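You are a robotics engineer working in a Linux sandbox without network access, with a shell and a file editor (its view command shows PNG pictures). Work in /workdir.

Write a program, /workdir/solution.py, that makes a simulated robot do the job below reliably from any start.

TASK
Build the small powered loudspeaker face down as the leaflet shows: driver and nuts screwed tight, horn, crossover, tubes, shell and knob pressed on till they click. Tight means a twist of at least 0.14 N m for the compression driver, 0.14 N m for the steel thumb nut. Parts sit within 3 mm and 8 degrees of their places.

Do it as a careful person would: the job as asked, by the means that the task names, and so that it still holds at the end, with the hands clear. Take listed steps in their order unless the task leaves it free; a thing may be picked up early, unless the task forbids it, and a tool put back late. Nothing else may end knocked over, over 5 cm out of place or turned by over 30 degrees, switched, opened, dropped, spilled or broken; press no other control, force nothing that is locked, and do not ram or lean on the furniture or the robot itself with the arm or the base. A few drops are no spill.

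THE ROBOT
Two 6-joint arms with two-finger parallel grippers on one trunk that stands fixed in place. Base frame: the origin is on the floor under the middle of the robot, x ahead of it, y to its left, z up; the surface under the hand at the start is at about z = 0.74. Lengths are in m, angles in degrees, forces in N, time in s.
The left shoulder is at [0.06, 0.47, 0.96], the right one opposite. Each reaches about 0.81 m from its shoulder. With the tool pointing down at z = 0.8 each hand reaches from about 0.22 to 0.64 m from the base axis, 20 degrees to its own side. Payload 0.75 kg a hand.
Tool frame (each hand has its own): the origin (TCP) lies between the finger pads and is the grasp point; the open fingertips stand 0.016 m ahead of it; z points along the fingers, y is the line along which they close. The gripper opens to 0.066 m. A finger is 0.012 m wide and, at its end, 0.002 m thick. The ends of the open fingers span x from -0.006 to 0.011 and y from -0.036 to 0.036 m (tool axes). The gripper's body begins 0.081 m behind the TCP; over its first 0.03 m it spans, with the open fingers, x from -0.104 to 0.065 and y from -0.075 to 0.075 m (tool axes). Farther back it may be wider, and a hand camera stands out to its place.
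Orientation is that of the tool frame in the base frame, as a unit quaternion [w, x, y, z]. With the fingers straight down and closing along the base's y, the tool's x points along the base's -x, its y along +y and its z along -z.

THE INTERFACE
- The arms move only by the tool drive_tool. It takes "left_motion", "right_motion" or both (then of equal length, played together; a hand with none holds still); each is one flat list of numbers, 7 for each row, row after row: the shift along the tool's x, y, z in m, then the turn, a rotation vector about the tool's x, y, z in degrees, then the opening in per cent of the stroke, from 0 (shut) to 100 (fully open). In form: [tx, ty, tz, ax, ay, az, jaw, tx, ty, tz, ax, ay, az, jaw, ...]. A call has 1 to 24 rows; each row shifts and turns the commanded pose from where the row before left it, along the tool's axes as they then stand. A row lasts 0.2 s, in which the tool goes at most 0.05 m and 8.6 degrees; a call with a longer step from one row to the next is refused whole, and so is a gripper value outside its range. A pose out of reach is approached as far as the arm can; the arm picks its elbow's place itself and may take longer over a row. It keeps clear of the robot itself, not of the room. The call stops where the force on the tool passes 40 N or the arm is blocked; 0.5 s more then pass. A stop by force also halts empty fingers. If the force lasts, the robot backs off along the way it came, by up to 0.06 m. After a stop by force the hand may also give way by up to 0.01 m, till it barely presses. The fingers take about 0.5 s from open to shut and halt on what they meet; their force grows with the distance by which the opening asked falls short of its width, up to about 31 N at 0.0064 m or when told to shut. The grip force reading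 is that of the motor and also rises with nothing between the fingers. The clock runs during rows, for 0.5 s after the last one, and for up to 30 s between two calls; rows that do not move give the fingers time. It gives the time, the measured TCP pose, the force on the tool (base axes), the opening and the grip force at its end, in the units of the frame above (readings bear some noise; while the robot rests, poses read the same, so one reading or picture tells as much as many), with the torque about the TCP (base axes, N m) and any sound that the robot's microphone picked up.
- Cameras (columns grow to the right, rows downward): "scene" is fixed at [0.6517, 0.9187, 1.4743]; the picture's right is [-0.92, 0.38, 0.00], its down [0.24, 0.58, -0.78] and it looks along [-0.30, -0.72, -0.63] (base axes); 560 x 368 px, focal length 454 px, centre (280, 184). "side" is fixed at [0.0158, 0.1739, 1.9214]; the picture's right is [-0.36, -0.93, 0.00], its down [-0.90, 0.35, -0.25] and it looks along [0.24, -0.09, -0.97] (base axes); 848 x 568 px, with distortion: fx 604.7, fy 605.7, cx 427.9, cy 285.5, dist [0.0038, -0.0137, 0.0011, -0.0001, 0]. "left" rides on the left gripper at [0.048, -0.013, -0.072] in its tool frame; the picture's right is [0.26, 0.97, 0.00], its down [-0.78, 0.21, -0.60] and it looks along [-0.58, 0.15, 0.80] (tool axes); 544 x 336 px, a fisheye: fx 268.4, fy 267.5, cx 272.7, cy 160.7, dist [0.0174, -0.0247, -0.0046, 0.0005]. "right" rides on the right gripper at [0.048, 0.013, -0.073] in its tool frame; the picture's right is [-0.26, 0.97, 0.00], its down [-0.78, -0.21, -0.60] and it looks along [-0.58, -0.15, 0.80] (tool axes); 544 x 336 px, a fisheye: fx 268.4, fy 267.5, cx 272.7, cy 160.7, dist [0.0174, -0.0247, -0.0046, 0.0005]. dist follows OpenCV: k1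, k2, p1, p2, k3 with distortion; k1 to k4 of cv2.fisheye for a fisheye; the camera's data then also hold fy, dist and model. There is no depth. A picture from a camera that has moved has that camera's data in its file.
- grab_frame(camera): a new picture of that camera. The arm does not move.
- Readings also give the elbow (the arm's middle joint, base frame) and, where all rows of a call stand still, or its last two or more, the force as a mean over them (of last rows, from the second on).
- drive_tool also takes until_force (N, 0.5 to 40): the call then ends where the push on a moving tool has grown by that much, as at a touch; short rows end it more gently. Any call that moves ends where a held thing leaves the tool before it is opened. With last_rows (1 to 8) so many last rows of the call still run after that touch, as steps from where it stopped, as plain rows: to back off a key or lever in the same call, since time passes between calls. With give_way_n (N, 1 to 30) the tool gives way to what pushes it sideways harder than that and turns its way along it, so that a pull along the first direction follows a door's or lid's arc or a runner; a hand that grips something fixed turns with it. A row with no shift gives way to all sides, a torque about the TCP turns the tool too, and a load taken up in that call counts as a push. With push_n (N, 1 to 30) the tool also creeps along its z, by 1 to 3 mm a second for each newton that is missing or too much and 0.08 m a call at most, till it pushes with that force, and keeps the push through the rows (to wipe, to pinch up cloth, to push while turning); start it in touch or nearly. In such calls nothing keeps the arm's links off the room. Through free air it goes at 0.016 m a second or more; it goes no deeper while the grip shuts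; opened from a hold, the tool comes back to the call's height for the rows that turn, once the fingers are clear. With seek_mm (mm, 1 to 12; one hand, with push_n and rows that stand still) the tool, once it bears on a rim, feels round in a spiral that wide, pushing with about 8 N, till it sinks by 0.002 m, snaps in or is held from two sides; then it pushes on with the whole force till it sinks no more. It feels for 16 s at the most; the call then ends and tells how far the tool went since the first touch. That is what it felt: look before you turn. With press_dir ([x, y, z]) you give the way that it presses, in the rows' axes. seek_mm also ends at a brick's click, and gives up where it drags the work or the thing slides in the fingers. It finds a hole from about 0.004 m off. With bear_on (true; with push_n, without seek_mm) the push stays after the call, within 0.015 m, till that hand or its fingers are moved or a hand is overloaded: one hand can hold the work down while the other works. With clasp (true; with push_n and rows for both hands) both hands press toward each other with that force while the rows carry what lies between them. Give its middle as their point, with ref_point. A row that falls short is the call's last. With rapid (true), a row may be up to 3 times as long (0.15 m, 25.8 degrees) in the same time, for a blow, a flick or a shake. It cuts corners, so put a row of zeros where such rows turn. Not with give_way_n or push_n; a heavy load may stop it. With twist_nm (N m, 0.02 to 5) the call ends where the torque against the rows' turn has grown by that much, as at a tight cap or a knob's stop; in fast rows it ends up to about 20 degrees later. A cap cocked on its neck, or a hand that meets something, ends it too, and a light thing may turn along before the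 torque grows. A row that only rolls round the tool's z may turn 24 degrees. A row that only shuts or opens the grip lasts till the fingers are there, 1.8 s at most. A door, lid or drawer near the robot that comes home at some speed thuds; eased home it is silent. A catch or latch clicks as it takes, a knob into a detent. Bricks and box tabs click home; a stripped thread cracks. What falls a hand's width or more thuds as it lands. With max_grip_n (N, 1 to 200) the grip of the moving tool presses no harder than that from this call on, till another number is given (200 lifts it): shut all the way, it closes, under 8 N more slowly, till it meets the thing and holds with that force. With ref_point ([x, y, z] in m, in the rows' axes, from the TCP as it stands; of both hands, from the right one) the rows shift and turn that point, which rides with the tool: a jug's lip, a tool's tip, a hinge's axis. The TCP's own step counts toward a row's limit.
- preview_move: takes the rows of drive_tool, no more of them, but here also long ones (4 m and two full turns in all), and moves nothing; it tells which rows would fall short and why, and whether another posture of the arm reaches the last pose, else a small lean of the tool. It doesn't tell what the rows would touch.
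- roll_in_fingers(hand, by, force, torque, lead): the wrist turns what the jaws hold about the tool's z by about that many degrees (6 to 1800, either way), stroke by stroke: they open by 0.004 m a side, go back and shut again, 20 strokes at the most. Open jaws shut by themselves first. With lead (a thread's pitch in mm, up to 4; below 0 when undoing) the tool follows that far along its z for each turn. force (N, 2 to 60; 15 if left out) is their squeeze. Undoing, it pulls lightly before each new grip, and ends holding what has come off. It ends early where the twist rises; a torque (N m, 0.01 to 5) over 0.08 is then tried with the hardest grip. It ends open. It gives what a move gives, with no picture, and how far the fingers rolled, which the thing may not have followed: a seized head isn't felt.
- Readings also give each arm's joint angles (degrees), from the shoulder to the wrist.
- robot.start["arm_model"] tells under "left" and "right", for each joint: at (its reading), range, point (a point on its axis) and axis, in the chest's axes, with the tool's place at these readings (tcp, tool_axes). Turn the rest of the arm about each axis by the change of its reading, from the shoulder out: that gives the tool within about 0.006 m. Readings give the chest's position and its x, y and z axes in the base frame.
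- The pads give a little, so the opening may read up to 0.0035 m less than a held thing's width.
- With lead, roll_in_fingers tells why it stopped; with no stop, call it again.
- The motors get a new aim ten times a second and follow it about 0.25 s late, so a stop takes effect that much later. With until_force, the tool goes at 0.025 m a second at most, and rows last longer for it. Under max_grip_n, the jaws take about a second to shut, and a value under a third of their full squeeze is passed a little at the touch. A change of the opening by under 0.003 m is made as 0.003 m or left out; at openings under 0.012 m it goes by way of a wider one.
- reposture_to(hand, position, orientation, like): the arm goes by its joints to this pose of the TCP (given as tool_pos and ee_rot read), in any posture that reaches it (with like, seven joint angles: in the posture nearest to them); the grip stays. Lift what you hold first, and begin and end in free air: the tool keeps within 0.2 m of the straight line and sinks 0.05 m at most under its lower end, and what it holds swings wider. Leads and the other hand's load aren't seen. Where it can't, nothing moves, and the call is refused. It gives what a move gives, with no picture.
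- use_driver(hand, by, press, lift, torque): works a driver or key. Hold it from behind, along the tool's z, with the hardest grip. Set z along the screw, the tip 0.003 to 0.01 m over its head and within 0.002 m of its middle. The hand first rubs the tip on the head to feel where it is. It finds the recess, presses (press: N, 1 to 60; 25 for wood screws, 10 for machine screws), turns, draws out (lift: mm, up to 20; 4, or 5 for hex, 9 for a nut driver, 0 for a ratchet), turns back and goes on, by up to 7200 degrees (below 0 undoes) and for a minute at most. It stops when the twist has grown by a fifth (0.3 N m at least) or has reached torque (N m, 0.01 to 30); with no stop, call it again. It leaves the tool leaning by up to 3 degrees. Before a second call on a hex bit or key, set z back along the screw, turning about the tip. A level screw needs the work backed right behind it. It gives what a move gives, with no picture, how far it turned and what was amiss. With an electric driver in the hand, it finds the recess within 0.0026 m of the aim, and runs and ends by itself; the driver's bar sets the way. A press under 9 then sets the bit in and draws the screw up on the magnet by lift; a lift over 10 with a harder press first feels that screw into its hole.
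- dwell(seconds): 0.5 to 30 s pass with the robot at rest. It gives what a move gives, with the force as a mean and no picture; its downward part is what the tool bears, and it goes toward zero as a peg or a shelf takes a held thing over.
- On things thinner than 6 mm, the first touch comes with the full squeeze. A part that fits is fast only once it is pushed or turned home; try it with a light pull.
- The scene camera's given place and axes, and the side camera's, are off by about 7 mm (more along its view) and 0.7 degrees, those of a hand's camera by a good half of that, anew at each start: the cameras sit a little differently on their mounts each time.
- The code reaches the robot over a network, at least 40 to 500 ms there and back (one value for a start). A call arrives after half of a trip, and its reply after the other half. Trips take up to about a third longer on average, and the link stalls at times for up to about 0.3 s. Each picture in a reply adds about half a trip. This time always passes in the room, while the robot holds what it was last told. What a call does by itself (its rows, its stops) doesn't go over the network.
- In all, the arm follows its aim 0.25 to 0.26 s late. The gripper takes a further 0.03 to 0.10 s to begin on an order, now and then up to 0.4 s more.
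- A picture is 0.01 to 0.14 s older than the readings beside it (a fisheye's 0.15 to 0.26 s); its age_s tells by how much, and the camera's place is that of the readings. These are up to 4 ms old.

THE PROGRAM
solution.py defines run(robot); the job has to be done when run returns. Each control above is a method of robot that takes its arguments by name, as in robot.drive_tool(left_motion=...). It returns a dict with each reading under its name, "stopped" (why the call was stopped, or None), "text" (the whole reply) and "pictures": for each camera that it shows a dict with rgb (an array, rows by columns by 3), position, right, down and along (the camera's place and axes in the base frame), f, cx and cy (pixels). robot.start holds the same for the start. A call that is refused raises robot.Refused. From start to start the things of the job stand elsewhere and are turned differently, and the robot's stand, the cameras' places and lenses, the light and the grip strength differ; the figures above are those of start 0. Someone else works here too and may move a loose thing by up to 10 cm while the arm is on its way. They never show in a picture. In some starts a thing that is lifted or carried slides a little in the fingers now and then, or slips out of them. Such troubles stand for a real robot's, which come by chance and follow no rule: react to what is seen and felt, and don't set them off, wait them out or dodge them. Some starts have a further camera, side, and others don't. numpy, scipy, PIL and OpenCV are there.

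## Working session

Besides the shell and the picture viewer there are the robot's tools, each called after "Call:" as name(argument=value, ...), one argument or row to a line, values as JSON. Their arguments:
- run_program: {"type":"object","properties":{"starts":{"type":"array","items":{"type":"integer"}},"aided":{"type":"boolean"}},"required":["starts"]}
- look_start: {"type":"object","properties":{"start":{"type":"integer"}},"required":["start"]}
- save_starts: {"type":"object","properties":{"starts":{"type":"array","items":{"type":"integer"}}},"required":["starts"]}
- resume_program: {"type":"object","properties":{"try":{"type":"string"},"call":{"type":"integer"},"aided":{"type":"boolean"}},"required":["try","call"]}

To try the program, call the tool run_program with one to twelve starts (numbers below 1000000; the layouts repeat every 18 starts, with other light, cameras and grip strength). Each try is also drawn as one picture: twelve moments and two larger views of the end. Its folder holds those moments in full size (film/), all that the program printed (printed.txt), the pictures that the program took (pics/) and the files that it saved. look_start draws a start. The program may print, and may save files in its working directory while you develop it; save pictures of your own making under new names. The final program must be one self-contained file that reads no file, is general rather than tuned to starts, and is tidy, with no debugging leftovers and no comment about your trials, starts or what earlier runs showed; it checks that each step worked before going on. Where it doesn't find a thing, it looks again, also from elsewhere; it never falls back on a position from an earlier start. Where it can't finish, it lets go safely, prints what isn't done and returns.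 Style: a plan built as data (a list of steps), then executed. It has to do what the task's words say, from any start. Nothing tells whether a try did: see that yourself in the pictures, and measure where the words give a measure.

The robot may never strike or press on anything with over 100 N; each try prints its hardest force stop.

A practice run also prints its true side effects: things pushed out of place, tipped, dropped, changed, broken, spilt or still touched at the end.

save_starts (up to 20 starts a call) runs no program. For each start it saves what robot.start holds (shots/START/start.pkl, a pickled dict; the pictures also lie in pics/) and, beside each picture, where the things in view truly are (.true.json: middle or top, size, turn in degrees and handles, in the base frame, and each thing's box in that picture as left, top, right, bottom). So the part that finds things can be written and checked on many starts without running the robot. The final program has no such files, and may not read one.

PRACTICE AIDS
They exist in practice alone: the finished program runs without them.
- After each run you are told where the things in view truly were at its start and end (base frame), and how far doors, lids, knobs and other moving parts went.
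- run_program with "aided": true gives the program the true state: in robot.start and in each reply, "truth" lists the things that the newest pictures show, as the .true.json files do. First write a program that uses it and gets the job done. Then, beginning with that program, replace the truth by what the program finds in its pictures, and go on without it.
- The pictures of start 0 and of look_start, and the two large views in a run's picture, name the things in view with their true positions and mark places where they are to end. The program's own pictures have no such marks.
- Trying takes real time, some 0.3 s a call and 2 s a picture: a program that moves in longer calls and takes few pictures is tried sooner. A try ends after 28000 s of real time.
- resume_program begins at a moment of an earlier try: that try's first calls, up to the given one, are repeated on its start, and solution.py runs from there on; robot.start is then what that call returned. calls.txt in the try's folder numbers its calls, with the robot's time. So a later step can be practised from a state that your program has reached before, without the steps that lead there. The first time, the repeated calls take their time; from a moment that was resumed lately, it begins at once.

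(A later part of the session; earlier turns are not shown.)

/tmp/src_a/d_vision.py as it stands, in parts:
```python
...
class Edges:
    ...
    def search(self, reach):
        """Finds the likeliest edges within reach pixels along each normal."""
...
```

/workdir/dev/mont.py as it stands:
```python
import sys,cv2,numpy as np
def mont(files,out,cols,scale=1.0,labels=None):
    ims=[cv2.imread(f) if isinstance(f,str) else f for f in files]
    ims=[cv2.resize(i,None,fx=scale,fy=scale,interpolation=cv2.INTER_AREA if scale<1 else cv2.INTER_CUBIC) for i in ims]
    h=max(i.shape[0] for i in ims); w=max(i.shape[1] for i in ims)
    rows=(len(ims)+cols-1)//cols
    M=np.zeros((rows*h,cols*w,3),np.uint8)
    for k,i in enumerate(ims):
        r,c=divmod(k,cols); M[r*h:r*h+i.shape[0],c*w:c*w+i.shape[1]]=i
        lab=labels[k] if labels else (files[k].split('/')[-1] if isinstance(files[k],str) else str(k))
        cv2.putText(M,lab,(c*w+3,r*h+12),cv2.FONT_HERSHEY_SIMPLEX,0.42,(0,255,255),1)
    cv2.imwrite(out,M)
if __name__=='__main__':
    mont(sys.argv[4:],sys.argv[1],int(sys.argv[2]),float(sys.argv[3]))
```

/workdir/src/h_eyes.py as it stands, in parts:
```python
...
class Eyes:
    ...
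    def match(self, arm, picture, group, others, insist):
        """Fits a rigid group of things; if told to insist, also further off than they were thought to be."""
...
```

```bash
cd /workdir; cat dev/lg.py | head -30; sed -n 599,665p runs/034_start164/log.txt | grep -v "drive_tool" | cut -c1-220
```

```text
"""lg.py run from to [width]: compact log"""
import sys,re,os
run,a,b=sys.argv[1],int(sys.argv[2]),int(sys.argv[3]); W=int(sys.argv[4]) if len(sys.argv)>4 else 220; n=0
for l in open(f'/workdir/runs/{run}/log.txt'):
    m=re.match(r'\s+#(\d+)',l)
    if m: n=int(m.group(1))
    if a<=n<=b:
        l=l.rstrip().replace('drive_tool ','').replace("'",'').replace('_motion','').replace(', ',',').replace('; the commanded pose is now the measured one','')
        l=re.sub(r' t=[\d.]+| pos=\[[^\]]*\]','',l) if 'P' not in sys.argv else l
        l=re.sub(r'(\| )?stops so far.*','',l)
        if 'Q' in sys.argv and re.match(r'\s+#\d+ \{(left|right): \d+\} ',l) and 'STOP' not in l and re.search(r'g=[-\d.]+\s*$',l): continue
        if 'look' in l[:14]: l=' '.join(re.findall(r'^\s*#\d+|\w+:[\d.]+/\d+\[[^\]]*\]',l)[:int(os.environ.get('N',3))+1])
        print(l.strip()[:W])
TROUBLE crossover the crossover is not on its site
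release 
take_stock _
  #446 look left 0.2s baff:0.81/498 nut:0.92/15 nut:0.67/21 woof:0.81/261 shel:0.79/95 cros:0.81/176 horn:0.77/102 driv:0.74/27
  #448 look left 0.3s baff:0.73/569 nut:0.91/19 nut:0.51/20 woof:0.82/240 shel:0.87/9 cros:0.76/186 tube:0.65/20 nut:0.73/21
  #450 look left 0.3s baff:0.76/615 nut:0.86/24 nut:0.75/30 woof:0.82/266 shel:0.88/78 cros:0.64/244 tube:0.67/33
  #452 look left 0.5s baff:0.76/436 nut:0.80/16 nut:0.71/18 woof:0.86/282 shel:0.73/138 cros:0.79/88 horn:0.73/16 tube:0.90/59
  #454 look left 0.3s baff:0.65/596 nut:0.80/26 nut:0.90/15 woof:0.72/299 shel:0.82/133 cros:0.67/136 tube:0.85/38 knob:0.75/25
  #457 look right 0.2s baff:0.79/478 nut:0.93/21 woof:0.81/115 shel:0.51/8 cros:0.79/131 horn:0.79/56 driv:0.79/13
  #459 look right 0.3s baff:0.85/724 nut:0.75/21 woof:0.83/100 shel:0.85/57 ampl:0.78/108 horn:0.76/183 cros:0.54/133 driv:0.68/64
fit crossover
unblock crossover crossover
restation crossover crossover
drag Leg(left baffle tilt 0 from (367.1,49.1,740.0) yaw -69.5 tilt 0.1 to (379.1,19.1,740.0) yaw -69.5 tilt 0.1 cost 0.0 last=True)
  #462 look left 0.2s baff:0.85/742 nut:0.78/29 woof:0.79/341 cros:0.70/115 nut:0.66/18
  #464 look left 0.3s baff:0.80/836 nut:0.72/37 woof:0.76/373 cros:0.73/215 nut:0.68/21
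let_go: held vs anchor [-0.   0.  -0.9 -0.2  0.6  0.2]
  upset crossover 0.06 [(np.float64(0.8), 0)]
  #472 look left 0.7s baff:0.83/928 nut:0.69/36 woof:0.77/330 cros:0.80/198 nut:0.65/21
unblock crossover crossover
restation crossover crossover
drag Leg(left baffle tilt 0 from (379.8,24.5,740.0) yaw -69.2 tilt 0.1 to (379.8,9.5,740.0) yaw -69.2 tilt 0.1 cost 0.1 last=True)
  #474 look left 0.2s baff:0.85/744 nut:0.73/29 woof:0.79/336 cros:0.70/116 nut:0.65/21
  #476 look left 0.3s baff:0.81/831 nut:0.68/37 woof:0.75/371 cros:0.74/214 nut:0.68/21
let_go: held vs anchor [-0.   0.  -0.3 -0.2  0.5  0.5]
  upset crossover 0.12 [(np.float64(0.84), 0)]
  #482 look left 0.6s baff:0.84/915 nut:0.67/36 woof:0.77/379 cros:0.84/211 nut:0.63/21
unblock crossover crossover
restation crossover crossover
unblock crossover crossover
restation crossover crossover
unblock crossover crossover
restation crossover crossover
unblock crossover crossover
restation crossover crossover
TROUBLE crossover the crossover does not get to its site
release 
take_stock _
```

```bash
cd /workdir; grep -nE "^(restation|drag|unblock|carry|fit|TROUBLE|struck|found)" runs/034_start167/log.txt | sed -n 14,90p | cut -c1-210
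```

```text
93:found knob (481.0,-127.8,740.0) yaw -0.0 tilt 0.0
132:restation woofer
133:carry Leg(right woofer tilt 32 from (639.2,-162.3,739.9) yaw 5.3 tilt 0.0 to (640.0,-540.0,740.0) yaw 0.0 tilt 0.0 cost 5.5 last=False)
152:carry Leg(right horn tilt 0 from (507.2,-207.1,740.1) yaw 100.3 tilt 0.0 to (400.0,-345.0,740.0) yaw 0.0 tilt 0.0 cost 0.3 last=False)
171:carry Leg(right tube tilt 2 from (409.5,-55.5,753.2) yaw 31.4 tilt 90.0 to (443.7,-533.8,753.3) yaw -60.0 tilt 90.0 cost 0.4 last=False)
192:carry Leg(right nut tilt 32 from (404.2,110.7,740.0) yaw -0.0 tilt 0.0 to (580.0,-315.0,740.0) yaw 90.0 tilt 0.0 cost 4.6 last=False)
214:carry Leg(left nut tilt 8 from (471.8,100.9,740.0) yaw 0.0 tilt 0.0 to (475.0,270.0,740.0) yaw 60.0 tilt 0.0 cost 0.6 last=False)
235:carry Leg(right knob tilt 0 from (481.6,-127.7,739.7) yaw -0.0 tilt 0.0 to (550.0,-360.0,740.0) yaw 15.0 tilt 0.0 cost 0.3 last=False)
260:drag Leg(left baffle tilt 16 from (608.8,84.6,740.1) yaw -95.1 tilt 0.0 to (428.8,-110.4,740.1) yaw -85.1 tilt 0.0 cost 3.2 last=True)
276:fit woofer
277:carry Leg(right woofer tilt 8 from (646.4,-538.4,740.0) yaw -0.1 tilt 0.0 to (432.0,-33.2,760.1) yaw 6.2 tilt 0.0 cost 1.1 last=True)
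311:TROUBLE woofer the woofer slipped out of the fingers (injected)
315:found woofer (435.4,-29.4,767.2) yaw 6.0 tilt 0.0
332:struck off horn 0.06
335:found horn (437.9,-288.6,740.0) yaw 6.5 tilt 0.0
356:fit woofer
359:fit first woofer nut
360:carry Leg(left nut tilt 8 from (454.8,197.9,740.0) yaw 0.0 tilt 0.0 to (377.2,11.5,764.0) yaw -53.7 tilt 0.1 cost 0.4 last=True)
383:TROUBLE first woofer nut the nut slipped out of the fingers (injected)
394:found nut (377.3,11.5,773.1) yaw -83.7 tilt 0.1
415:fit first woofer nut
505:fit second woofer nut
506:carry Leg(left nut tilt 0 from (474.5,271.1,739.9) yaw 60.0 tilt 0.0 to (370.0,90.0,740.0) yaw -45.0 tilt 0.0 cost 0.2 last=False)
526:carry Leg(right nut tilt 24 from (372.0,92.3,740.0) yaw -45.0 tilt 0.0 to (485.4,-68.9,764.0) yaw 109.2 tilt 0.1 cost 3.4 last=True)
663:fit crossover
664:carry Leg(right crossover tilt 0 from (521.5,-413.4,740.0) yaw 82.9 tilt 0.0 to (425.9,-123.9,765.3) yaw -90.4 tilt 0.1 cost 0.2 last=True)
702:fit horn
703:carry Leg(right horn tilt 0 from (438.1,-288.4,740.2) yaw 6.5 tilt 0.0 to (425.8,-187.7,760.1) yaw -90.5 tilt 0.1 cost 0.3 last=True)
724:TROUBLE horn the horn slipped out of the fingers (injected)
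728:found horn (427.5,-186.1,762.9) yaw -90.3 tilt 0.0
752:fit horn
772:fit compression driver
773:carry Leg(right driver tilt 0 from (505.5,-304.9,739.2) yaw -0.0 tilt 0.0 to (425.6,-187.7,796.1) yaw 44.5 tilt 0.1 cost 0.1 last=True)
877:fit first port tube
878:carry Leg(right tube tilt 2 from (531.0,-486.2,753.4) yaw 154.3 tilt 90.0 to (446.2,-396.2,753.3) yaw -60.0 tilt 90.0 cost 0.3 last=False)
899:carry Leg(right tube tilt 50 from (446.9,-396.9,753.3) yaw -60.0 tilt 90.0 to (484.1,-204.4,760.1) yaw -46.9 tilt 0.1 cost 8.2 last=True)
923:TROUBLE first port tube the tube slipped out of the fingers (injected)
934:found tube (484.0,-204.5,762.2) yaw -92.0 tilt 0.1
956:fit first port tube
983:TROUBLE first port tube the tube does not click
1004:fit first port tube
1005:carry Leg(right tube tilt 48 from (484.3,-204.4,816.9) yaw 123.7 tilt 179.6 to (524.8,-467.9,753.3) yaw -100.0 tilt 90.0 cost 7.2 last=False)
1025:carry Leg(right tube tilt 50 from (522.0,-467.7,753.3) yaw -100.2 tilt 90.0 to (483.7,-204.3,760.0) yaw -46.9 tilt 0.1 cost 8.9 last=True)
1104:TROUBLE first port tube the tube does not click
1125:fit first port tube
1126:carry Leg(right tube tilt 48 from (482.9,-204.2,815.6) yaw 11.5 tilt 179.7 to (515.2,-407.9,753.3) yaw 100.0 tilt 90.0 cost 7.2 last=False)
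1147:carry Leg(right tube tilt 50 from (514.7,-409.0,753.3) yaw -79.6 tilt 90.0 to (483.2,-204.5,760.0) yaw -47.0 tilt 0.1 cost 8.8 last=True)
1197:fit second port tube
1198:carry Leg(right tube tilt 42 from (441.5,-533.6,753.4) yaw 119.9 tilt 90.0 to (355.0,-199.9,760.1) yaw -46.9 tilt 0.1 cost 8.7 last=True)
1239:fit rear shell
1240:carry Leg(left shell tilt 24 from (577.7,479.6,740.3) yaw -94.1 tilt 0.1 to (423.0,-102.0,760.0) yaw -92.0 tilt 0.1 cost 4.4 last=True)
1358:TROUBLE rear shell the arm was stopped: stopped in row 7 (left hand): the arm was blocked; the commanded pose is now the measured one
1366:TROUBLE rear shell the arm was stopped: stopped in row 3 (left hand): the arm was blocked; the commanded pose is now the measured one
1394:struck off shell 0.24
1397:found shell (591.8,388.2,740.0) yaw -93.1 tilt 0.0
1411:fit rear shell
1412:carry Leg(left shell tilt 32 from (591.6,389.5,740.0) yaw -93.1 tilt 0.0 to (530.5,-37.1,760.0) yaw -63.9 tilt 0.1 cost 6.3 last=True)
1440:TROUBLE rear shell the shell slipped out of the fingers (injected)
1444:found shell (536.1,-42.3,763.2) yaw -63.8 tilt 0.0
1470:fit rear shell
1495:fit amplifier plate
1496:unblock amplifier amplifier plate
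1497:drag Leg(right amplifier tilt 32 from (701.5,-377.5,740.5) yaw 145.9 tilt 0.3 to (686.5,-467.5,740.5) yaw 105.9 tilt 0.3 cost 4.1 last=True)
1521:struck off amplifier 0.22
1526:found amplifier (691.4,-460.4,740.0) yaw 87.4 tilt 0.0
1531:carry Leg(right amplifier tilt 24 from (691.3,-460.7,740.0) yaw 87.4 tilt 0.0 to (595.0,-495.0,740.0) yaw -15.0 tilt 0.0 cost 2.3 last=False)
1550:carry Leg(right amplifier tilt 24 from (593.5,-494.1,740.0) yaw -14.9 tilt 0.0 to (530.0,-34.5,842.0) yaw -64.6 tilt 0.3 cost 4.7 last=True)
1599:fit first plate nut
1600:carry Leg(left nut tilt 16 from (391.9,159.4,740.0) yaw 0.0 tilt 0.0 to (497.4,35.8,856.6) yaw -49.6 tilt 0.3 cost 2.7 last=True)
1642:restation first plate nut
1643:carry Leg(right nut tilt 8 from (584.0,-314.9,740.2) yaw 90.0 tilt 0.0 to (610.0,-390.0,740.0) yaw 15.0 tilt 0.0 cost 0.2 last=False)
1663:drag Leg(right baffle tilt 32 from (529.9,-33.7,740.0) yaw -64.7 tilt 0.0 to (493.9,-168.7,740.0) yaw -64.7 tilt 0.0 cost 5.9 last=True)
1675:TROUBLE first plate nut the hand has no room to turn the nut
1692:fit first plate nut
1790:fit second plate nut
1791:carry Leg(right nut tilt 8 from (612.9,-390.1,740.0) yaw 15.0 tilt 0.0 to (521.0,-227.4,857.1) yaw 42.8 tilt 0.2 cost 0.4 last=True)
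1922:fit volume knob
```

```bash
cd /workdir; sed -n 1239,1400p runs/034_start167/log.txt | sed -E "s/drive_tool //; s/t=[0-9.]+ //; s/_motion//; s/M=\[[^]]*\]//; s/\| stops so far.*//" | cut -c1-175 | awk 'NR<60 || NR>100'
```

```text
fit rear shell
carry Leg(left shell tilt 24 from (577.7,479.6,740.3) yaw -94.1 tilt 0.1 to (423.0,-102.0,760.0) yaw -92.0 tilt 0.1 cost 4.4 last=True)
  #922 {'right': 16} pos=[0.3322, -0.4359, 1.0391] F=[-0.2, -0.1, -0.3]  w=0.0388 g=0.0  
  #923 {'left': 19} pos=[0.5081, 0.5114, 0.8935] F=[-2.1, -1.0, 0.0]  w=0.0627 g=0.0  
  #924 look left 0.1s shel:0.73/342[2,2,0,-0d]
  #925 {'left': 5} pos=[0.5089, 0.4954, 0.8551] F=[0.3, 0.8, 0.6]  w=0.0627 g=0.1  
  #926 look left 0.1s shel:0.67/311[2,2,0,-0d]
  #927 {'left': 6} pos=[0.5076, 0.4827, 0.8291] F=[1.1, 0.4, 2.6]  w=0.0627 g=0.0  
  #928 {'left': 1, 'max_grip_n': 200} pos=[0.5069, 0.4821, 0.8286] F=[-2.4, 0.2, 2.4]  w=0.0431 g=33.1  
  #929 {'left': 5} pos=[0.5034, 0.4825, 0.851] F=[-0.4, -0.2, -7.0]  w=0.0431 g=32.8  
  #930 look left 0.1s shel:0.78/330[1,3,-2,-0d tilt 2/1]
seat left rear shell (0.0,0.0,20.0) yaw 0.0 tilt 0.0
  #931 {'left': 24} pos=[0.4141, 0.1584, 0.9331] F=[-2.2, 1.2, -5.6]  w=0.0431 g=33.1  
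  #932 {'left': 21} pos=[0.3474, -0.0993, 0.8825] F=[1.1, -0.1, -4.7]  w=0.0431 g=33.2  
  upset shell 0.51 [(np.float64(0.79), 5)]
  #933 look left 0.8s shel:0.79/288[-1,3,-6,0d tilt 3/1] baff:0.45/154[1,-0,0,-0d] cros:0.70/183[1,-0,1,-0d] driv:0.64/31[1,-0,-1] nut:0.81/27[1,-1,0] woof:0.77/49[1,-1,-0,-0d
  #934 {'left': 4} pos=[0.3508, -0.1037, 0.8736] F=[3.5, -5.2, -5.5]  w=0.0431 g=33.0  
  #935 look left 0.4s shel:0.66/286[-1,3,-7,0d tilt 0/4] baff:0.46/189[1,-0,0,-0d] cros:0.75/157[1,-0,1,-0d] driv:0.68/44[1,-0,-1] nut:0.77/19[1,-1,0] woof:0.75/33[1,-1,-0,-0d
  #936 {'left': 5} pos=[0.3507, -0.1033, 0.8604] F=[0.2, 0.2, -4.3]  w=0.0431 g=32.9  
  #937 look left 0.3s shel:0.80/286[-1,4,-7,-0d tilt 1/4] baff:0.63/137[1,-0,0,-0d] cros:0.81/161[1,-0,1,-0d] driv:0.62/39[1,-0,-1] nut:0.80/20[1,-1,0] woof:0.83/41[1,-1,-0,-0
  aligned? [-0.7 -0.4  7.6 -0.7  0.2 -0.1]
  #938 {'left': 6} pos=[0.3512, -0.1067, 0.8596] F=[0.0, 1.3, 7.0]  w=0.0431 g=32.6  
  #939 {'left': 5} pos=[0.351, -0.1069, 0.8596] F=[-0.9, 2.8, 4.6]  w=0.0431 g=33.2  
  #940 look left 0.5s shel:0.83/287[-2,4,-9,0d tilt 1/5] baff:0.63/134[1,-0,0,0d] cros:0.80/150[2,-0,1,-0d] driv:0.73/60[1,-0,-1] nut:0.75/17[1,-1,0] woof:0.83/38[2,0,-0,-0d] 
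  #941 {'left': 5} pos=[0.351, -0.1071, 0.8596] F=[-0.8, 3.6, 4.2]  w=0.0431 g=33.4  
  entered? [ 1.8 -0.4  7.4 -0.7  0.6  0.3]
  #942 {'left': 6} pos=[0.352, -0.1081, 0.8696] F=[0.3, -2.3, -6.8]  w=0.0431 g=33.5  
  #943 look left 0.4s shel:0.68/287[-2,5,-9,0d tilt 1/5] baff:0.53/171[1,-0,0,0d] cros:0.75/145[1,-0,1,-0d] driv:0.71/52[1,-0,-1] nut:0.79/14[1,-1,0] woof:0.81/46[1,0,-0,-0d] 
  #944 {'left': 3} pos=[0.3489, -0.1024, 0.8635] F=[4.3, -7.4, -6.3]  w=0.0431 g=33.2  
  #945 look left 0.4s shel:0.80/290[-2,5,-8,0d tilt 1/5] baff:0.64/135[1,-0,0,0d] cros:0.79/161[1,-0,1,-0d] driv:0.64/46[1,-0,-1] nut:0.86/20[1,-1,0] woof:0.84/40[1,0,-0,-0d] 
  #946 {'left': 3} pos=[0.3505, -0.1039, 0.8599] F=[2.9, -4.0, -2.0]  w=0.0431 g=33.0  
  #947 look left 0.3s shel:0.77/289[-2,5,-10,0d tilt 1/6] baff:0.66/132[1,-0,0,0d] cros:0.82/154[1,-0,1,-0d] driv:0.73/54[1,-0,-1] nut:0.86/18[1,-1,0] woof:0.90/39[1,0,-0,-0d]
  aligned? [-1.7 -0.6  7.6 -0.5  0.5  0.1]
  #948 {'left': 4} pos=[0.349, -0.1015, 0.8645] F=[3.0, -4.0, -8.1]  w=0.0431 g=33.5  
  #949 look left 0.3s shel:0.73/291[-2,5,-11,-0d tilt 2/6] baff:0.56/153[1,-0,0,-0d] cros:0.79/160[1,-0,1,-0d] driv:0.67/37[1,-0,-1] nut:0.81/20[1,-1,0] woof:0.83/43[1,0,-0,-0
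  #950 {'left': 4} pos=[0.3511, -0.105, 0.8645] F=[2.9, -4.3, -6.6]  w=0.0431 g=33.0  
  upset shell 0.62 [(np.float64(0.78), 5)]
  #951 look left 0.8s shel:0.78/287[-3,6,-13,0d tilt 2/8] baff:0.67/130[1,-0,0,-0d] cros:0.77/145[1,-0,1,-0d] driv:0.77/51[1,-0,-1] nut:0.80/14[1,-1,0] woof:0.77/45[1,0,-0,-0d
  aligned? [-0.8 -1.9 10.7 -1.9 -0.   0.1]
  #952 {'left': 3} pos=[0.3493, -0.1052, 0.8647] F=[4.7, -7.3, -7.5]  w=0.0431 g=33.3  
  #953 look left 0.4s shel:0.74/291[-4,6,-15,-0d tilt 1/9] baff:0.60/144[1,-0,0,-0d] cros:0.80/145[1,-0,1,-0d] driv:0.76/51[1,-0,-1] nut:0.84/12[1,-1,0] woof:0.73/45[1,0,-0,-0
  #954 {'left': 3} pos=[0.348, -0.1065, 0.8601] F=[4.2, -7.5, -7.5]  w=0.0431 g=33.1  
  #955 look left 0.4s shel:0.82/288[-3,7,-15,-0d tilt 0/10] baff:0.66/127[1,-0,0,-0d] cros:0.85/140[1,-0,1,-0d] driv:0.77/68[1,-0,-1] nut:0.77/10[1,-1,0] woof:0.73/37[1,0,-0,-
  aligned? [ 0.1 -2.5  8.7 -0.2  0.2 -0. ]
  #956 {'left': 4} pos=[0.3484, -0.1065, 0.866] F=[2.0, -3.9, -9.2]  w=0.0431 g=33.5  
  upset shell 0.58 [(np.float64(0.78), 5)]
  #957 look left 0.9s shel:0.78/292[-4,9,-16,-0d tilt 2/10] baff:0.67/127[1,-0,0,0d] cros:0.83/137[1,-0,1,-0d] driv:0.78/56[1,-0,-1] nut:0.83/9[1,-1,0] woof:0.74/47[1,0,-0,-0d
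  #958 {'left': 4} pos=[0.3462, -0.1081, 0.8598] F=[1.0, -4.2, -6.0]  w=0.0431 g=33.1  
  #959 look left 0.4s shel:0.81/288[-3,9,-17,-0d tilt 0/12] baff:0.67/126[1,-0,0,-0d] cros:0.81/134[1,-0,1,-0d] driv:0.80/71[1,-0,-1] nut:0.77/7[1,-1,0] woof:0.72/39[1,0,-0,-0
  aligned? [-0.1 -3.5  9.3  0.1  0.  -0.4]
  #960 {'left': 7} pos=[0.3485, -0.1107, 0.8656] F=[-5.6, 8.0, -6.5]  w=0.0431 g=32.5  
  #961 {'left': 5} pos=[0.349, -0.111, 0.8657] F=[-5.3, 6.0, -4.9]  w=0.0431 g=33.1  
  #962 look left 0.6s shel:0.73/294[-4,10,-19,-0d tilt 1/12] baff:0.67/123[1,-1,0,-0d] cros:0.85/116[0,-1,1,-0d] driv:0.81/61[1,-1,-1] woof:0.70/40[1,-0,-0,-0d] horn:0.41/60[1
  #963 {'left': 5} pos=[0.3509, -0.1124, 0.8664] F=[-3.2, 3.5, -5.7]  w=0.0431 g=32.9  
  entered? [ 2.8 -2.8 14.2 -1.1 -0.8 -0.4]
  #964 {'left': 6} pos=[0.3515, -0.1112, 0.8688] F=[0.6, -3.2, -9.4]  w=0.0431 g=33.3  
  #965 look left 0.4s shel:0.68/302[-4,10,-19,0d tilt 2/12] baff:0.60/135[1,0,0,0d] cros:0.83/118[0,-0,1,0d] driv:0.79/62[1,-0,-1] woof:0.72/43[0,-1,-0,0d] horn:0.44/61[1,-0,0
  #966 {'left': 3} pos=[0.3486, -0.1171, 0.8767] F=[-3.9, 3.4, -4.3]  w=0.0431 g=32.9  
  #967 look left 1.2s shel:0.49/314[-4,11,-20,1d tilt 0/14] baff:0.57/150[0,-0,0,-1d] cros:0.83/101[1,-0,1,-1d] driv:0.78/68[0,-0,-1] woof:0.70/32[0,0,-0,-1d] horn:0.34/55[0,-
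  #993 look left 1.7s shel:0.55/406[-13,21,-26,-0d tilt 1/20] baff:0.57/76[-1,0,0,-0d] cros:0.82/127[-1,0,1,-1d] nut:0.79/10[-0,-0,0] woof:0.77/33[-0,0,-0,-1d] horn:0.46/43[-2
  #994 {'left': 5} pos=[0.424, -0.1272, 0.8658] F=[-3.7, 0.8, -4.9]  w=0.0433 g=33.2  
  upset shell 0.43 [(np.float64(0.63), 5)]
  upset baffle 0.23 [(np.float64(0.72), 0)]
  #995 look left 2.2s shel:0.63/614[-13,18,-27,-0d tilt 0/21] baff:0.66/118[1,0,0,-0d] cros:0.85/113[1,-0,1,-0d] driv:0.84/9[1,-0,-1] nut:0.56/6[1,-0,0] woof:0.64/25[0,-0,-0,-
  aligned? [-19.8 -10.8  19.4  -0.3  -0.2  -4.2]
  #996 {'left': 4} pos=[0.4295, -0.1228, 0.8643] F=[-3.8, -1.8, -4.0]  w=0.0433 g=32.7  
  upset shell 0.39 [(np.float64(0.54), 0), (np.float64(0.51), 5)]
  upset baffle 0.4 [(np.float64(0.76), 0)]
  #997 look left 1.9s shel:0.54/408[-14,15,-28,-1d tilt 3/21] baff:0.64/69[1,-1,0,-0d] cros:0.82/125[1,-0,1,-0d] nut:0.83/15[2,-0,0] woof:0.85/49[1,-0,-0,-0d] horn:0.61/36[2,-
  #998 {'left': 7} pos=[0.4401, -0.1114, 0.8613] F=[-4.2, 1.6, -3.4]  w=0.0433 g=32.8  
  upset baffle 0.21 [(np.float64(0.79), 0)]
  #999 look left 2.0s shel:0.36/409[-14,16,-29,-0d tilt 0/23] baff:0.65/68[1,1,0,0d] cros:0.82/142[1,0,1,-0d] nut:0.84/21[1,1,0] woof:0.84/54[1,0,-0,-0d] horn:0.81/14[1,-0,0,0
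  aligned? [-34.5 -12.3  16.2  -0.1  -0.2  -4.3]
  #1000 {'left': 4} pos=[0.446, -0.1053, 0.8659] F=[-3.7, 0.1, -3.9]  w=0.0433 g=33.0  
  upset baffle 0.43 [(np.float64(0.81), 0)]
  #1001 look left 1.9s shel:0.39/407[-15,16,-30,0d tilt 1/24] baff:0.76/112[2,0,0,-1d] cros:0.82/123[1,1,1,0d] nut:0.80/25[2,0,0] woof:0.86/53[1,0,-0,-1d] horn:0.87/10[1,0,0,-
  #1002 {'left': 24} pos=[0.3292, -0.1043, 0.8649] F=[7.9, -4.0, -5.1]  w=0.0433 g=32.8  
  #1003 {'left': 24} pos=[0.3451, -0.0382, 0.8518] F=[0.0, 0.7, 1.2]  w=0.0481 g=32.5 STOP stopped in row 7 (left hand): the arm was blocked; the commanded pose is now the mea
TROUBLE rear shell the arm was stopped: stopped in row 7 (left hand): the arm was blocked; the commanded pose is now the measured one
release 
  #1004 {'left': 1} pos=[0.3446, -0.0395, 0.8546] F=[1.0, -0.4, -7.0]  w=0.0479 g=32.0  stops so far: 1
  #1005 {'left': 5} pos=[0.3408, -0.0256, 0.8521] F=[19.4, -23.3, -7.9]  w=0.0475 g=30.7  stops so far: 1
  upset baffle 0.11 [(np.float64(0.54), 0)]
  #1006 look left 1.7s shel:0.08/382[-2,9,-21,-15d tilt 8/15] baff:0.68/68[10,-21,0,1d] woof:0.12/22[10,-21,-0,1d] nut:0.47/12[9,-23,0] nut:0.83/30[1,0,0]
lay left (550.6,371.3,836.5) yaw -71.1 tilt 34.2
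  #1007 {'left': 24} pos=[0.3396, -0.0201, 0.8493] F=[-1.9, 1.8, -1.5]  w=0.0471 g=30.1 STOP stopped in row 3 (left hand): the arm was blocked; the commanded pose is now the m
TROUBLE rear shell the arm was stopped: stopped in row 3 (left hand): the arm was blocked; the commanded pose is now the measured one
release 
  #1008 {'left': 1} pos=[0.3415, -0.0205, 0.8527] F=[-1.0, 0.6, -7.5]  w=0.0471 g=29.7  stops so far: 2
  #1009 {'left': 5} pos=[0.3428, -0.0185, 0.8858] F=[2.7, -1.0, -6.4]  w=0.0465 g=27.3  stops so far: 2
  #1010 look left 1.8s shel:0.10/410[16,8,-16,-3d tilt 8/9] baff:0.74/37[11,-28,0,2d] woof:0.22/49[10,-29,-0,2d] nut:0.35/18[9,-30,0] nut:0.80/24[1,0,0]
lay left (535.6,386.3,836.5) yaw -71.1 tilt 34.2
  #1011 {'left': 24} pos=[0.5013, 0.2336, 0.9964] F=[4.6, -2.2, -4.4]  w=0.0462 g=26.5  stops so far: 2
  #1012 {'left': 11} pos=[0.5179, 0.3102, 0.9483] F=[0.5, 0.5, -5.2]  w=0.0462 g=26.7  stops so far: 2
  upset shell 0.1 [(np.float64(0.5), 0)]
  #1013 look left 0.7s shel:0.50/460[-12,15,-7,2d tilt 24/14] nut:0.57/7[1,0,0]
  #1014 {'left': 5} pos=[0.5173, 0.3089, 0.929] F=[-4.9, 0.8, -5.5]  w=0.0462 g=27.0  stops so far: 2
  #1015 {'left': 4, 'push_n': 2, 'press_dir': [0.21, -0.09, 0.97]} pos=[0.5197, 0.3076, 0.9279] F=[0.3, 0.3, -4.2]  w=0.0462 g=26.9  stops so far: 2
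let_go: held vs anchor [-1.  -0.9  2.   0.6 -0.1 -0.4]
  #1016 {'left': 1, 'max_grip_n': 200} pos=[0.5219, 0.3082, 0.9261] F=[2.8, -1.1, 0.3]  w=0.0593 g=0.0  stops so far: 2
  #1017 {'left': 6} pos=[0.5253, 0.2998, 0.974] F=[-4.6, 2.3, -0.4]  w=0.0593 g=0.0  stops so far: 2
  #1018 look left 0.3s shel:0.27/397[-19,-21,80,22d]
take_stock _
  #1019 {'left': 23} pos=[0.4515, 0.2642, 0.9154] F=[0.2, -0.4, 2.2]  w=0.0659 g=0.1  stops so far: 2
  #1020 look left 0.4s shel:0.16/162[-19,-21,80,22d] baff:0.42/133[12,-26,-0,2d] woof:0.13/32[10,-27,-0,2d]
  #1021 {'left': 7} pos=[0.4275, 0.2673, 0.8516] F=[0.1, -1.0, 1.1]  w=0.0659 g=0.1  stops so far: 2
  #1022 look left 0.2s shel:0.11/271[-19,-21,80,22d] baff:0.61/91[13,-26,0,2d]
  #1023 {'left': 4} pos=[0.4257, 0.2707, 0.8237] F=[0.8, -0.7, 1.3]  w=0.0659 g=0.0  stops so far: 2
  upset baffle 0.43 [(np.float64(0.85), 0)]
  #1024 look left 0.3s shel:0.05/273[-19,-21,80,22d] baff:0.85/111[8,-2,0,1d]
  #1025 {'left': 11} pos=[0.4936, 0.2899, 1.0812] F=[-2.6, 1.9, -2.3]  w=0.0659 g=0.0  stops so far: 2
  #1026 look left 0.2s shel:0.04/403[-19,-21,80,22d]
  #1027 {'left': 13} pos=[0.517, 0.3787, 1.0675] F=[0.9, -0.8, 1.5]  w=0.0659 g=0.0  stops so far: 2
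  #1028 look left 1.0s shel:0.31/705[-19,-21,80,22d] baff:0.78/180[2,-1,0,0d] cros:0.60/11[2,-1,1,0d] woof:0.83/80[2,-1,-0,0d] nut:0.83/15[2,-0,0] nut:0.71/14[1,0,0]
struck off shell 0.24
  candidate shell 0.9 0.83 (591.8,388.2,740.0) yaw -93.1 tilt 0.0
  candidate shell 0.39 0.83 (591.9,388.3,740.0) yaw 86.8 tilt 0.0
found shell (591.8,388.2,740.0) yaw -93.1 tilt 0.0
  #1029 {'left': 6} pos=[0.5308, 0.3668, 1.0293] F=[-3.0, 0.7, -1.1]  w=0.0659 g=0.0  stops so far: 2
  #1030 look left 0.4s shel:0.72/373[2,-0,-0,0d] baff:0.76/226[2,-0,0,0d] cros:0.61/38[2,-1,1,0d] tube:0.55/6[2,-0,-0] woof:0.84/104[2,-1,-0,0d] nut:0.78/16[2,-0,0] horn:0.76/
  #1031 {'left': 13} pos=[0.5263, 0.3007, 0.9985] F=[2.3, -2.3, 0.7]  w=0.0659 g=0.0  stops so far: 2
```

```bash
cd /workdir/runs/034_start167/fit; python3 ../../../dev/mont.py /workdir/view/a.png 2 1.3 0930_left.jpg 0933_left.jpg 0937_left.jpg 0959_left.jpg
```

```text
(no output)
```

View /workdir/view/a.png

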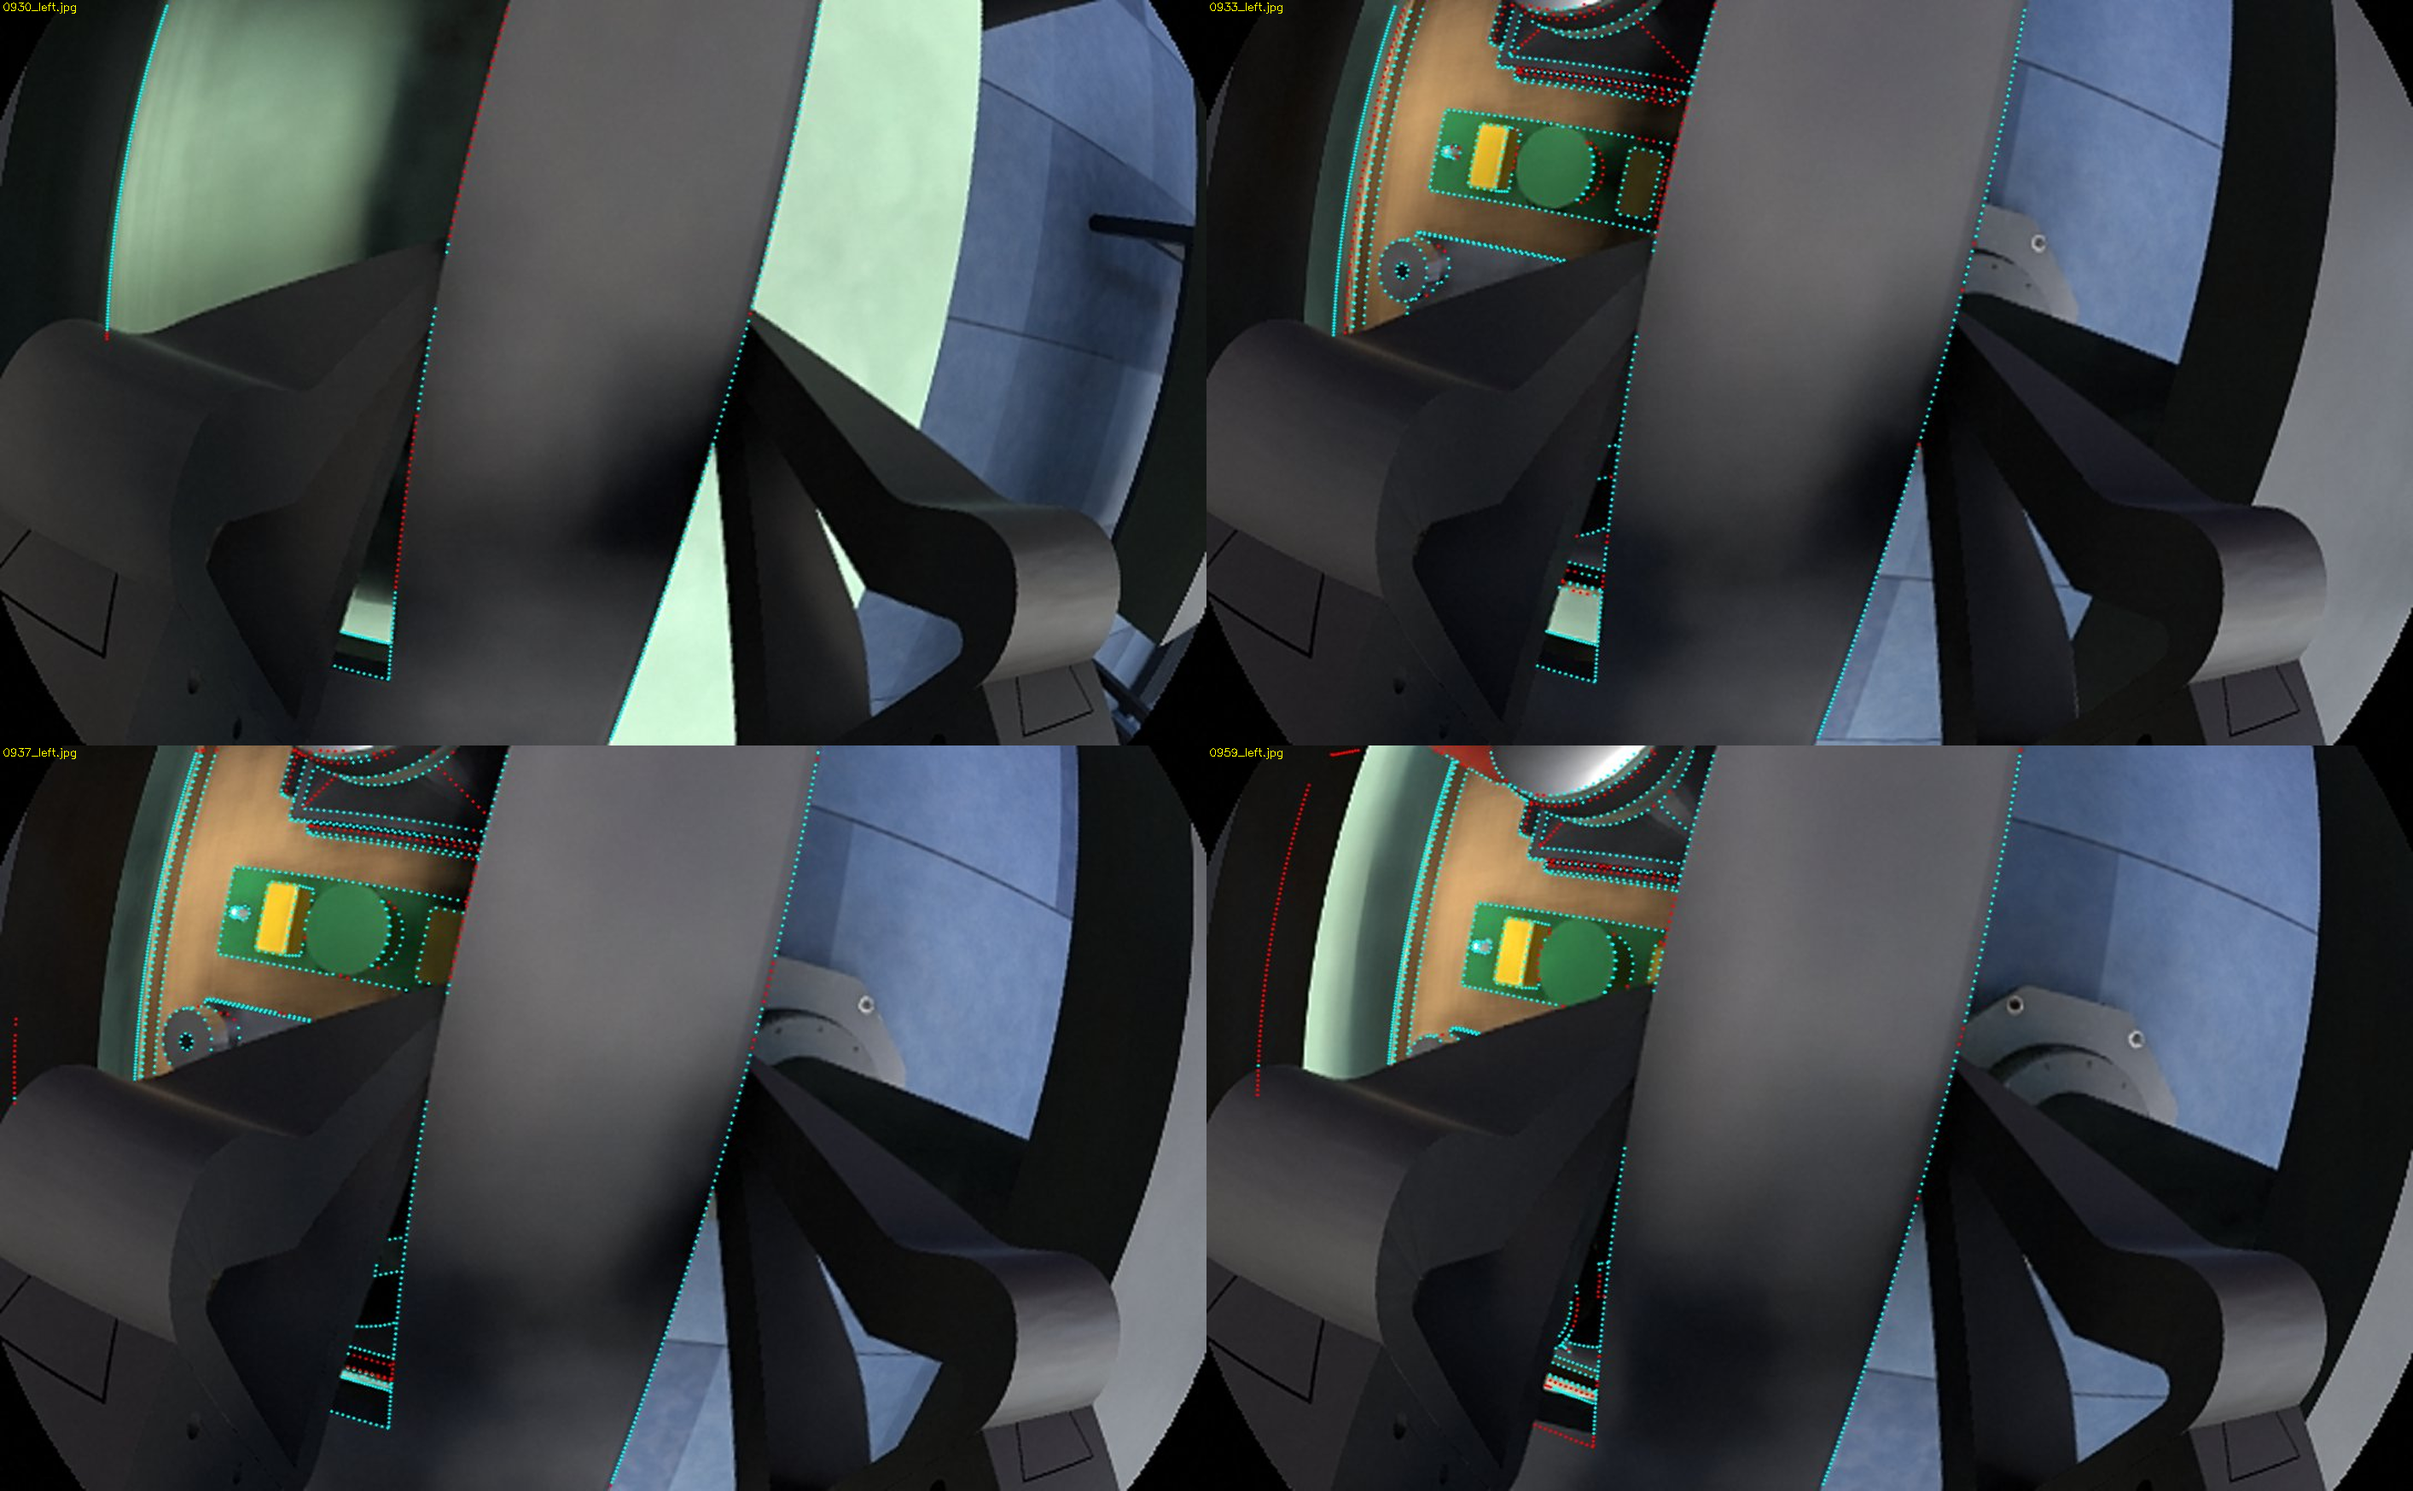

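```bash
cd /workdir; cat > /tmp/up.py <<'EOF'
import re,glob,sys
for f in sorted(glob.glob('runs/03[0134]_*/log.txt')):
    L=open(f).read().split('\n'); last={}
    pend=[]
    for i,l in enumerate(L):
        m=re.match(r'\s+upset (\w+) ([\d.]+) (.*)',l)
        if m: pend.append((m.group(1),m.group(2),re.findall(r'\(([\d.]+)\), (\d+)\)',m.group(3))))
        if ' look ' in l[:14]:
            items=re.findall(r'(\w+):([\d.]+)/(\d+)\[([^\]]*)\]',l)
            for k,s,o in pend:
                best=max(o,key=lambda x:float(x[0])) if o else None
                if items and items[0][0]==k[:4] and 'tilt' in items[0][3]:
                    print(f[5:17],l.split()[0],k,s,best,'before',last.get(k[:4]),'after',items[0][3])
            pend=[]
            if items: last[items[0][0]]=items[0][3]
EOF
python3 /tmp/up.py | grep -v "034_start167 #9[5-9]\|034_start167 #10" | cut -c1-150
```

```text
033_start155 #958 shell 0.4 ('0.73', '0') before -4,-6,-5,1d tilt 11/6 after -2,0,2,-0d tilt 11/12
033_start157 #724 shell 0.09 ('0.87', '0') before -5,-2,1,-1d tilt 3/1 after -4,-2,1,-1d tilt 3/3
033_start158 #159 woofer 0.33 ('0.82', '0') before 5,-1,-0,-0d tilt 0/0 after 4,0,-0,-0d tilt 0/0
033_start158 #584 driver 0.44 ('0.74', '0') before 4,-1,-1 tilt 0/0 after 3,-1,-1 tilt 1/0
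033_start162 #159 woofer 0.54 ('0.8', '5') before 5,3,-0,1d tilt 0/0 after 4,2,0,0d tilt 0/0
033_start162 #268 nut 0.39 ('0.5', '0') before 3,2,1 tilt 1/1 after 3,2,1 tilt 0/1
033_start162 #408 nut 0.35 ('0.48', '0') before 3,2,1 tilt 0/0 after 5,7,-5 tilt 74/90
033_start162 #516 nut 0.6 ('0.81', '5') before 4,5,0 tilt 78/90 after 4,2,-0 tilt 7/9
033_start162 #1003 nut 0.61 ('0.8', '5') before 3,5,1 tilt 77/77 after 4,3,0 tilt 4/4
033_start162 #1072 nut 0.36 ('0.52', '0') before 5,1,-0 tilt 1/25 after 1,2,3 tilt 7/27
034_start166 #94 horn 0.52 ('0.82', '5') before -1,-0,0,-0d tilt 0/0 after -0,-1,0,1d tilt 0/0
034_start166 #300 nut 0.33 ('0.72', '5') before -1,-0,1 tilt 0/0 after -1,1,1 tilt 0/1
034_start167 #933 shell 0.51 ('0.79', '5') before 1,3,-2,-0d tilt 2/1 after -1,3,-6,0d tilt 3/1
034_start169 #551 crossover 0.05 ('0.6', '0') before 2,-2,0,-0d tilt 0/0 after 3,-1,-0,-1d tilt 12/12
034_start169 #731 driver 0.21 ('0.78', '0') before 4,0,-1 tilt 1/0 after 2,-1,-1 tilt 1/0
034_start169 #893 tube 0.32 ('0.49', '0') before 2,-2,0 after 3,-1,-2 tilt 81/105
034_start169 #1017 shell 0.24 ('0.85', '0') before 4,-0,2,-0d tilt 1/1 after 3,-3,1,0d tilt 2/2
```

```bash
cd /workdir; cat > /tmp/sh.py <<'EOF'
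import re,glob,sys
# worst tilt error of a held shell per run
for f in sorted(glob.glob('runs/0[23][0-9]_*/log.txt')):
    L=open(f).read().split('\n'); on=False; worst=0; n=0; wz=0; low=1
    for l in L:
        if l.startswith('seat') and 'rear shell' in l: on=True
        elif l.startswith(('let_go','TROUBLE')): on=False
        if on and ' look ' in l[:14]:
            m=re.search(r'shel:([\d.]+)/\d+\[(-?\d+),(-?\d+),(-?\d+),[^\]]*tilt (\d+)/(\d+)',l)
            if m: n+=1; worst=max(worst,abs(int(m.group(5))-int(m.group(6)))); wz=max(wz,abs(int(m.group(4)))); low=min(low,float(m.group(1)))
    if n: print(f[5:17].replace('start',''),f'n{n} t{worst} z{wz} s{low}',end=' | ')
EOF
python3 /tmp/sh.py
```

```text
021_19/ n10 t1 z1 s0.76 | 021_20/ n4 t2 z2 s0.64 | 021_22/ n4 t1 z0 s0.68 | 021_24/ n6 t0 z1 s0.83 | 021_25/ n6 t0 z1 s0.78 | 022_21/ n8 t1 z2 s0.85 | 022_25/ n4 t0 z1 s0.81 | 022_26/ n6 t0 z1 s0.71 | 022_28/ n6 t1 z3 s0.55 | 022_29/ n10 t0 z2 s0.68 | 022_30/ n6 t2 z4 s0.47 | 022_32/ n4 t0 z1 s0.81 | 022_33/ n8 t1 z2 s0.61 | 022_34/ n10 t1 z2 s0.75 | 023_54/ n4 t1 z3 s0.64 | 023_55/ n4 t0 z2 s0.81 | 023_58/ n6 t0 z1 s0.84 | 023_60/ n10 t1 z1 s0.66 | 023_62/ n4 t1 z1 s0.82 | 023_67/ n10 t2 z3 s0.58 | 024_100 n6 t1 z2 s0.83 | 024_101 n6 t0 z2 s0.82 | 024_102 n18 t2 z2 s0.72 | 024_103 n18 t4 z7 s0.61 | 024_104 n10 t1 z1 s0.84 | 024_105 n10 t1 z2 s0.79 | 024_106 n8 t1 z2 s0.59 | 024_107 n4 t1 z1 s0.85 | 024_108 n4 t0 z2 s0.77 | 024_109 n8 t0 z1 s0.84 | 024_110 n4 t0 z2 s0.75 | 024_111 n6 t0 z1 s0.84 | 030_128 n6 t1 z1 s0.77 | 030_129 n14 t5 z12 s0.37 | 030_130 n8 t1 z1 s0.85 | 030_131 n10 t1 z2 s0.71 | 030_132 n8 t0 z1 s0.88 | 030_133 n8 t1 z1 s0.8 | 030_134 n4 t0 z1 s0.79 | 030_135 n10 t1 z2 s0.76 | 031_136 n4 t1 z1 s0.76 | 031_137 n4 t0 z2 s0.84 | 031_138 n4 t0 z2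 s0.75 | 031_139 n6 t1 z1 s0.76 | 031_140 n4 t0 z1 s0.7 | 031_141 n4 t0 z0 s0.78 | 031_142 n8 t1 z2 s0.74 | 031_143 n8 t1 z1 s0.74 | 031_144 n4 t0 z1 s0.84 | 031_145 n10 t1 z1 s0.75 | 033_154 n4 t0 z2 s0.79 | 033_155 n5 t1 z2 s0.77 | 033_157 n10 t1 z1 s0.77 | 033_158 n4 t1 z2 s0.82 | 033_159 n14 t1 z2 s0.67 | 033_160 n10 t1 z1 s0.72 | 033_161 n6 t1 z2 s0.84 | 033_162 n8 t1 z1 s0.76 | 033_163 n4 t1 z1 s0.8 | 034_165 n9 t1 z2 s0.85 | 034_166 n3 t1 z1 s0.9 | 034_167 n37 t23 z30 s0.36 | 034_168 n9 t1 z1 s0.74 | 034_169 n6 t1 z2 s0.81 | 034_170 n3 t1 z1 s0.84 | 034_171 n4 t1 z1 s0.73 | 
```

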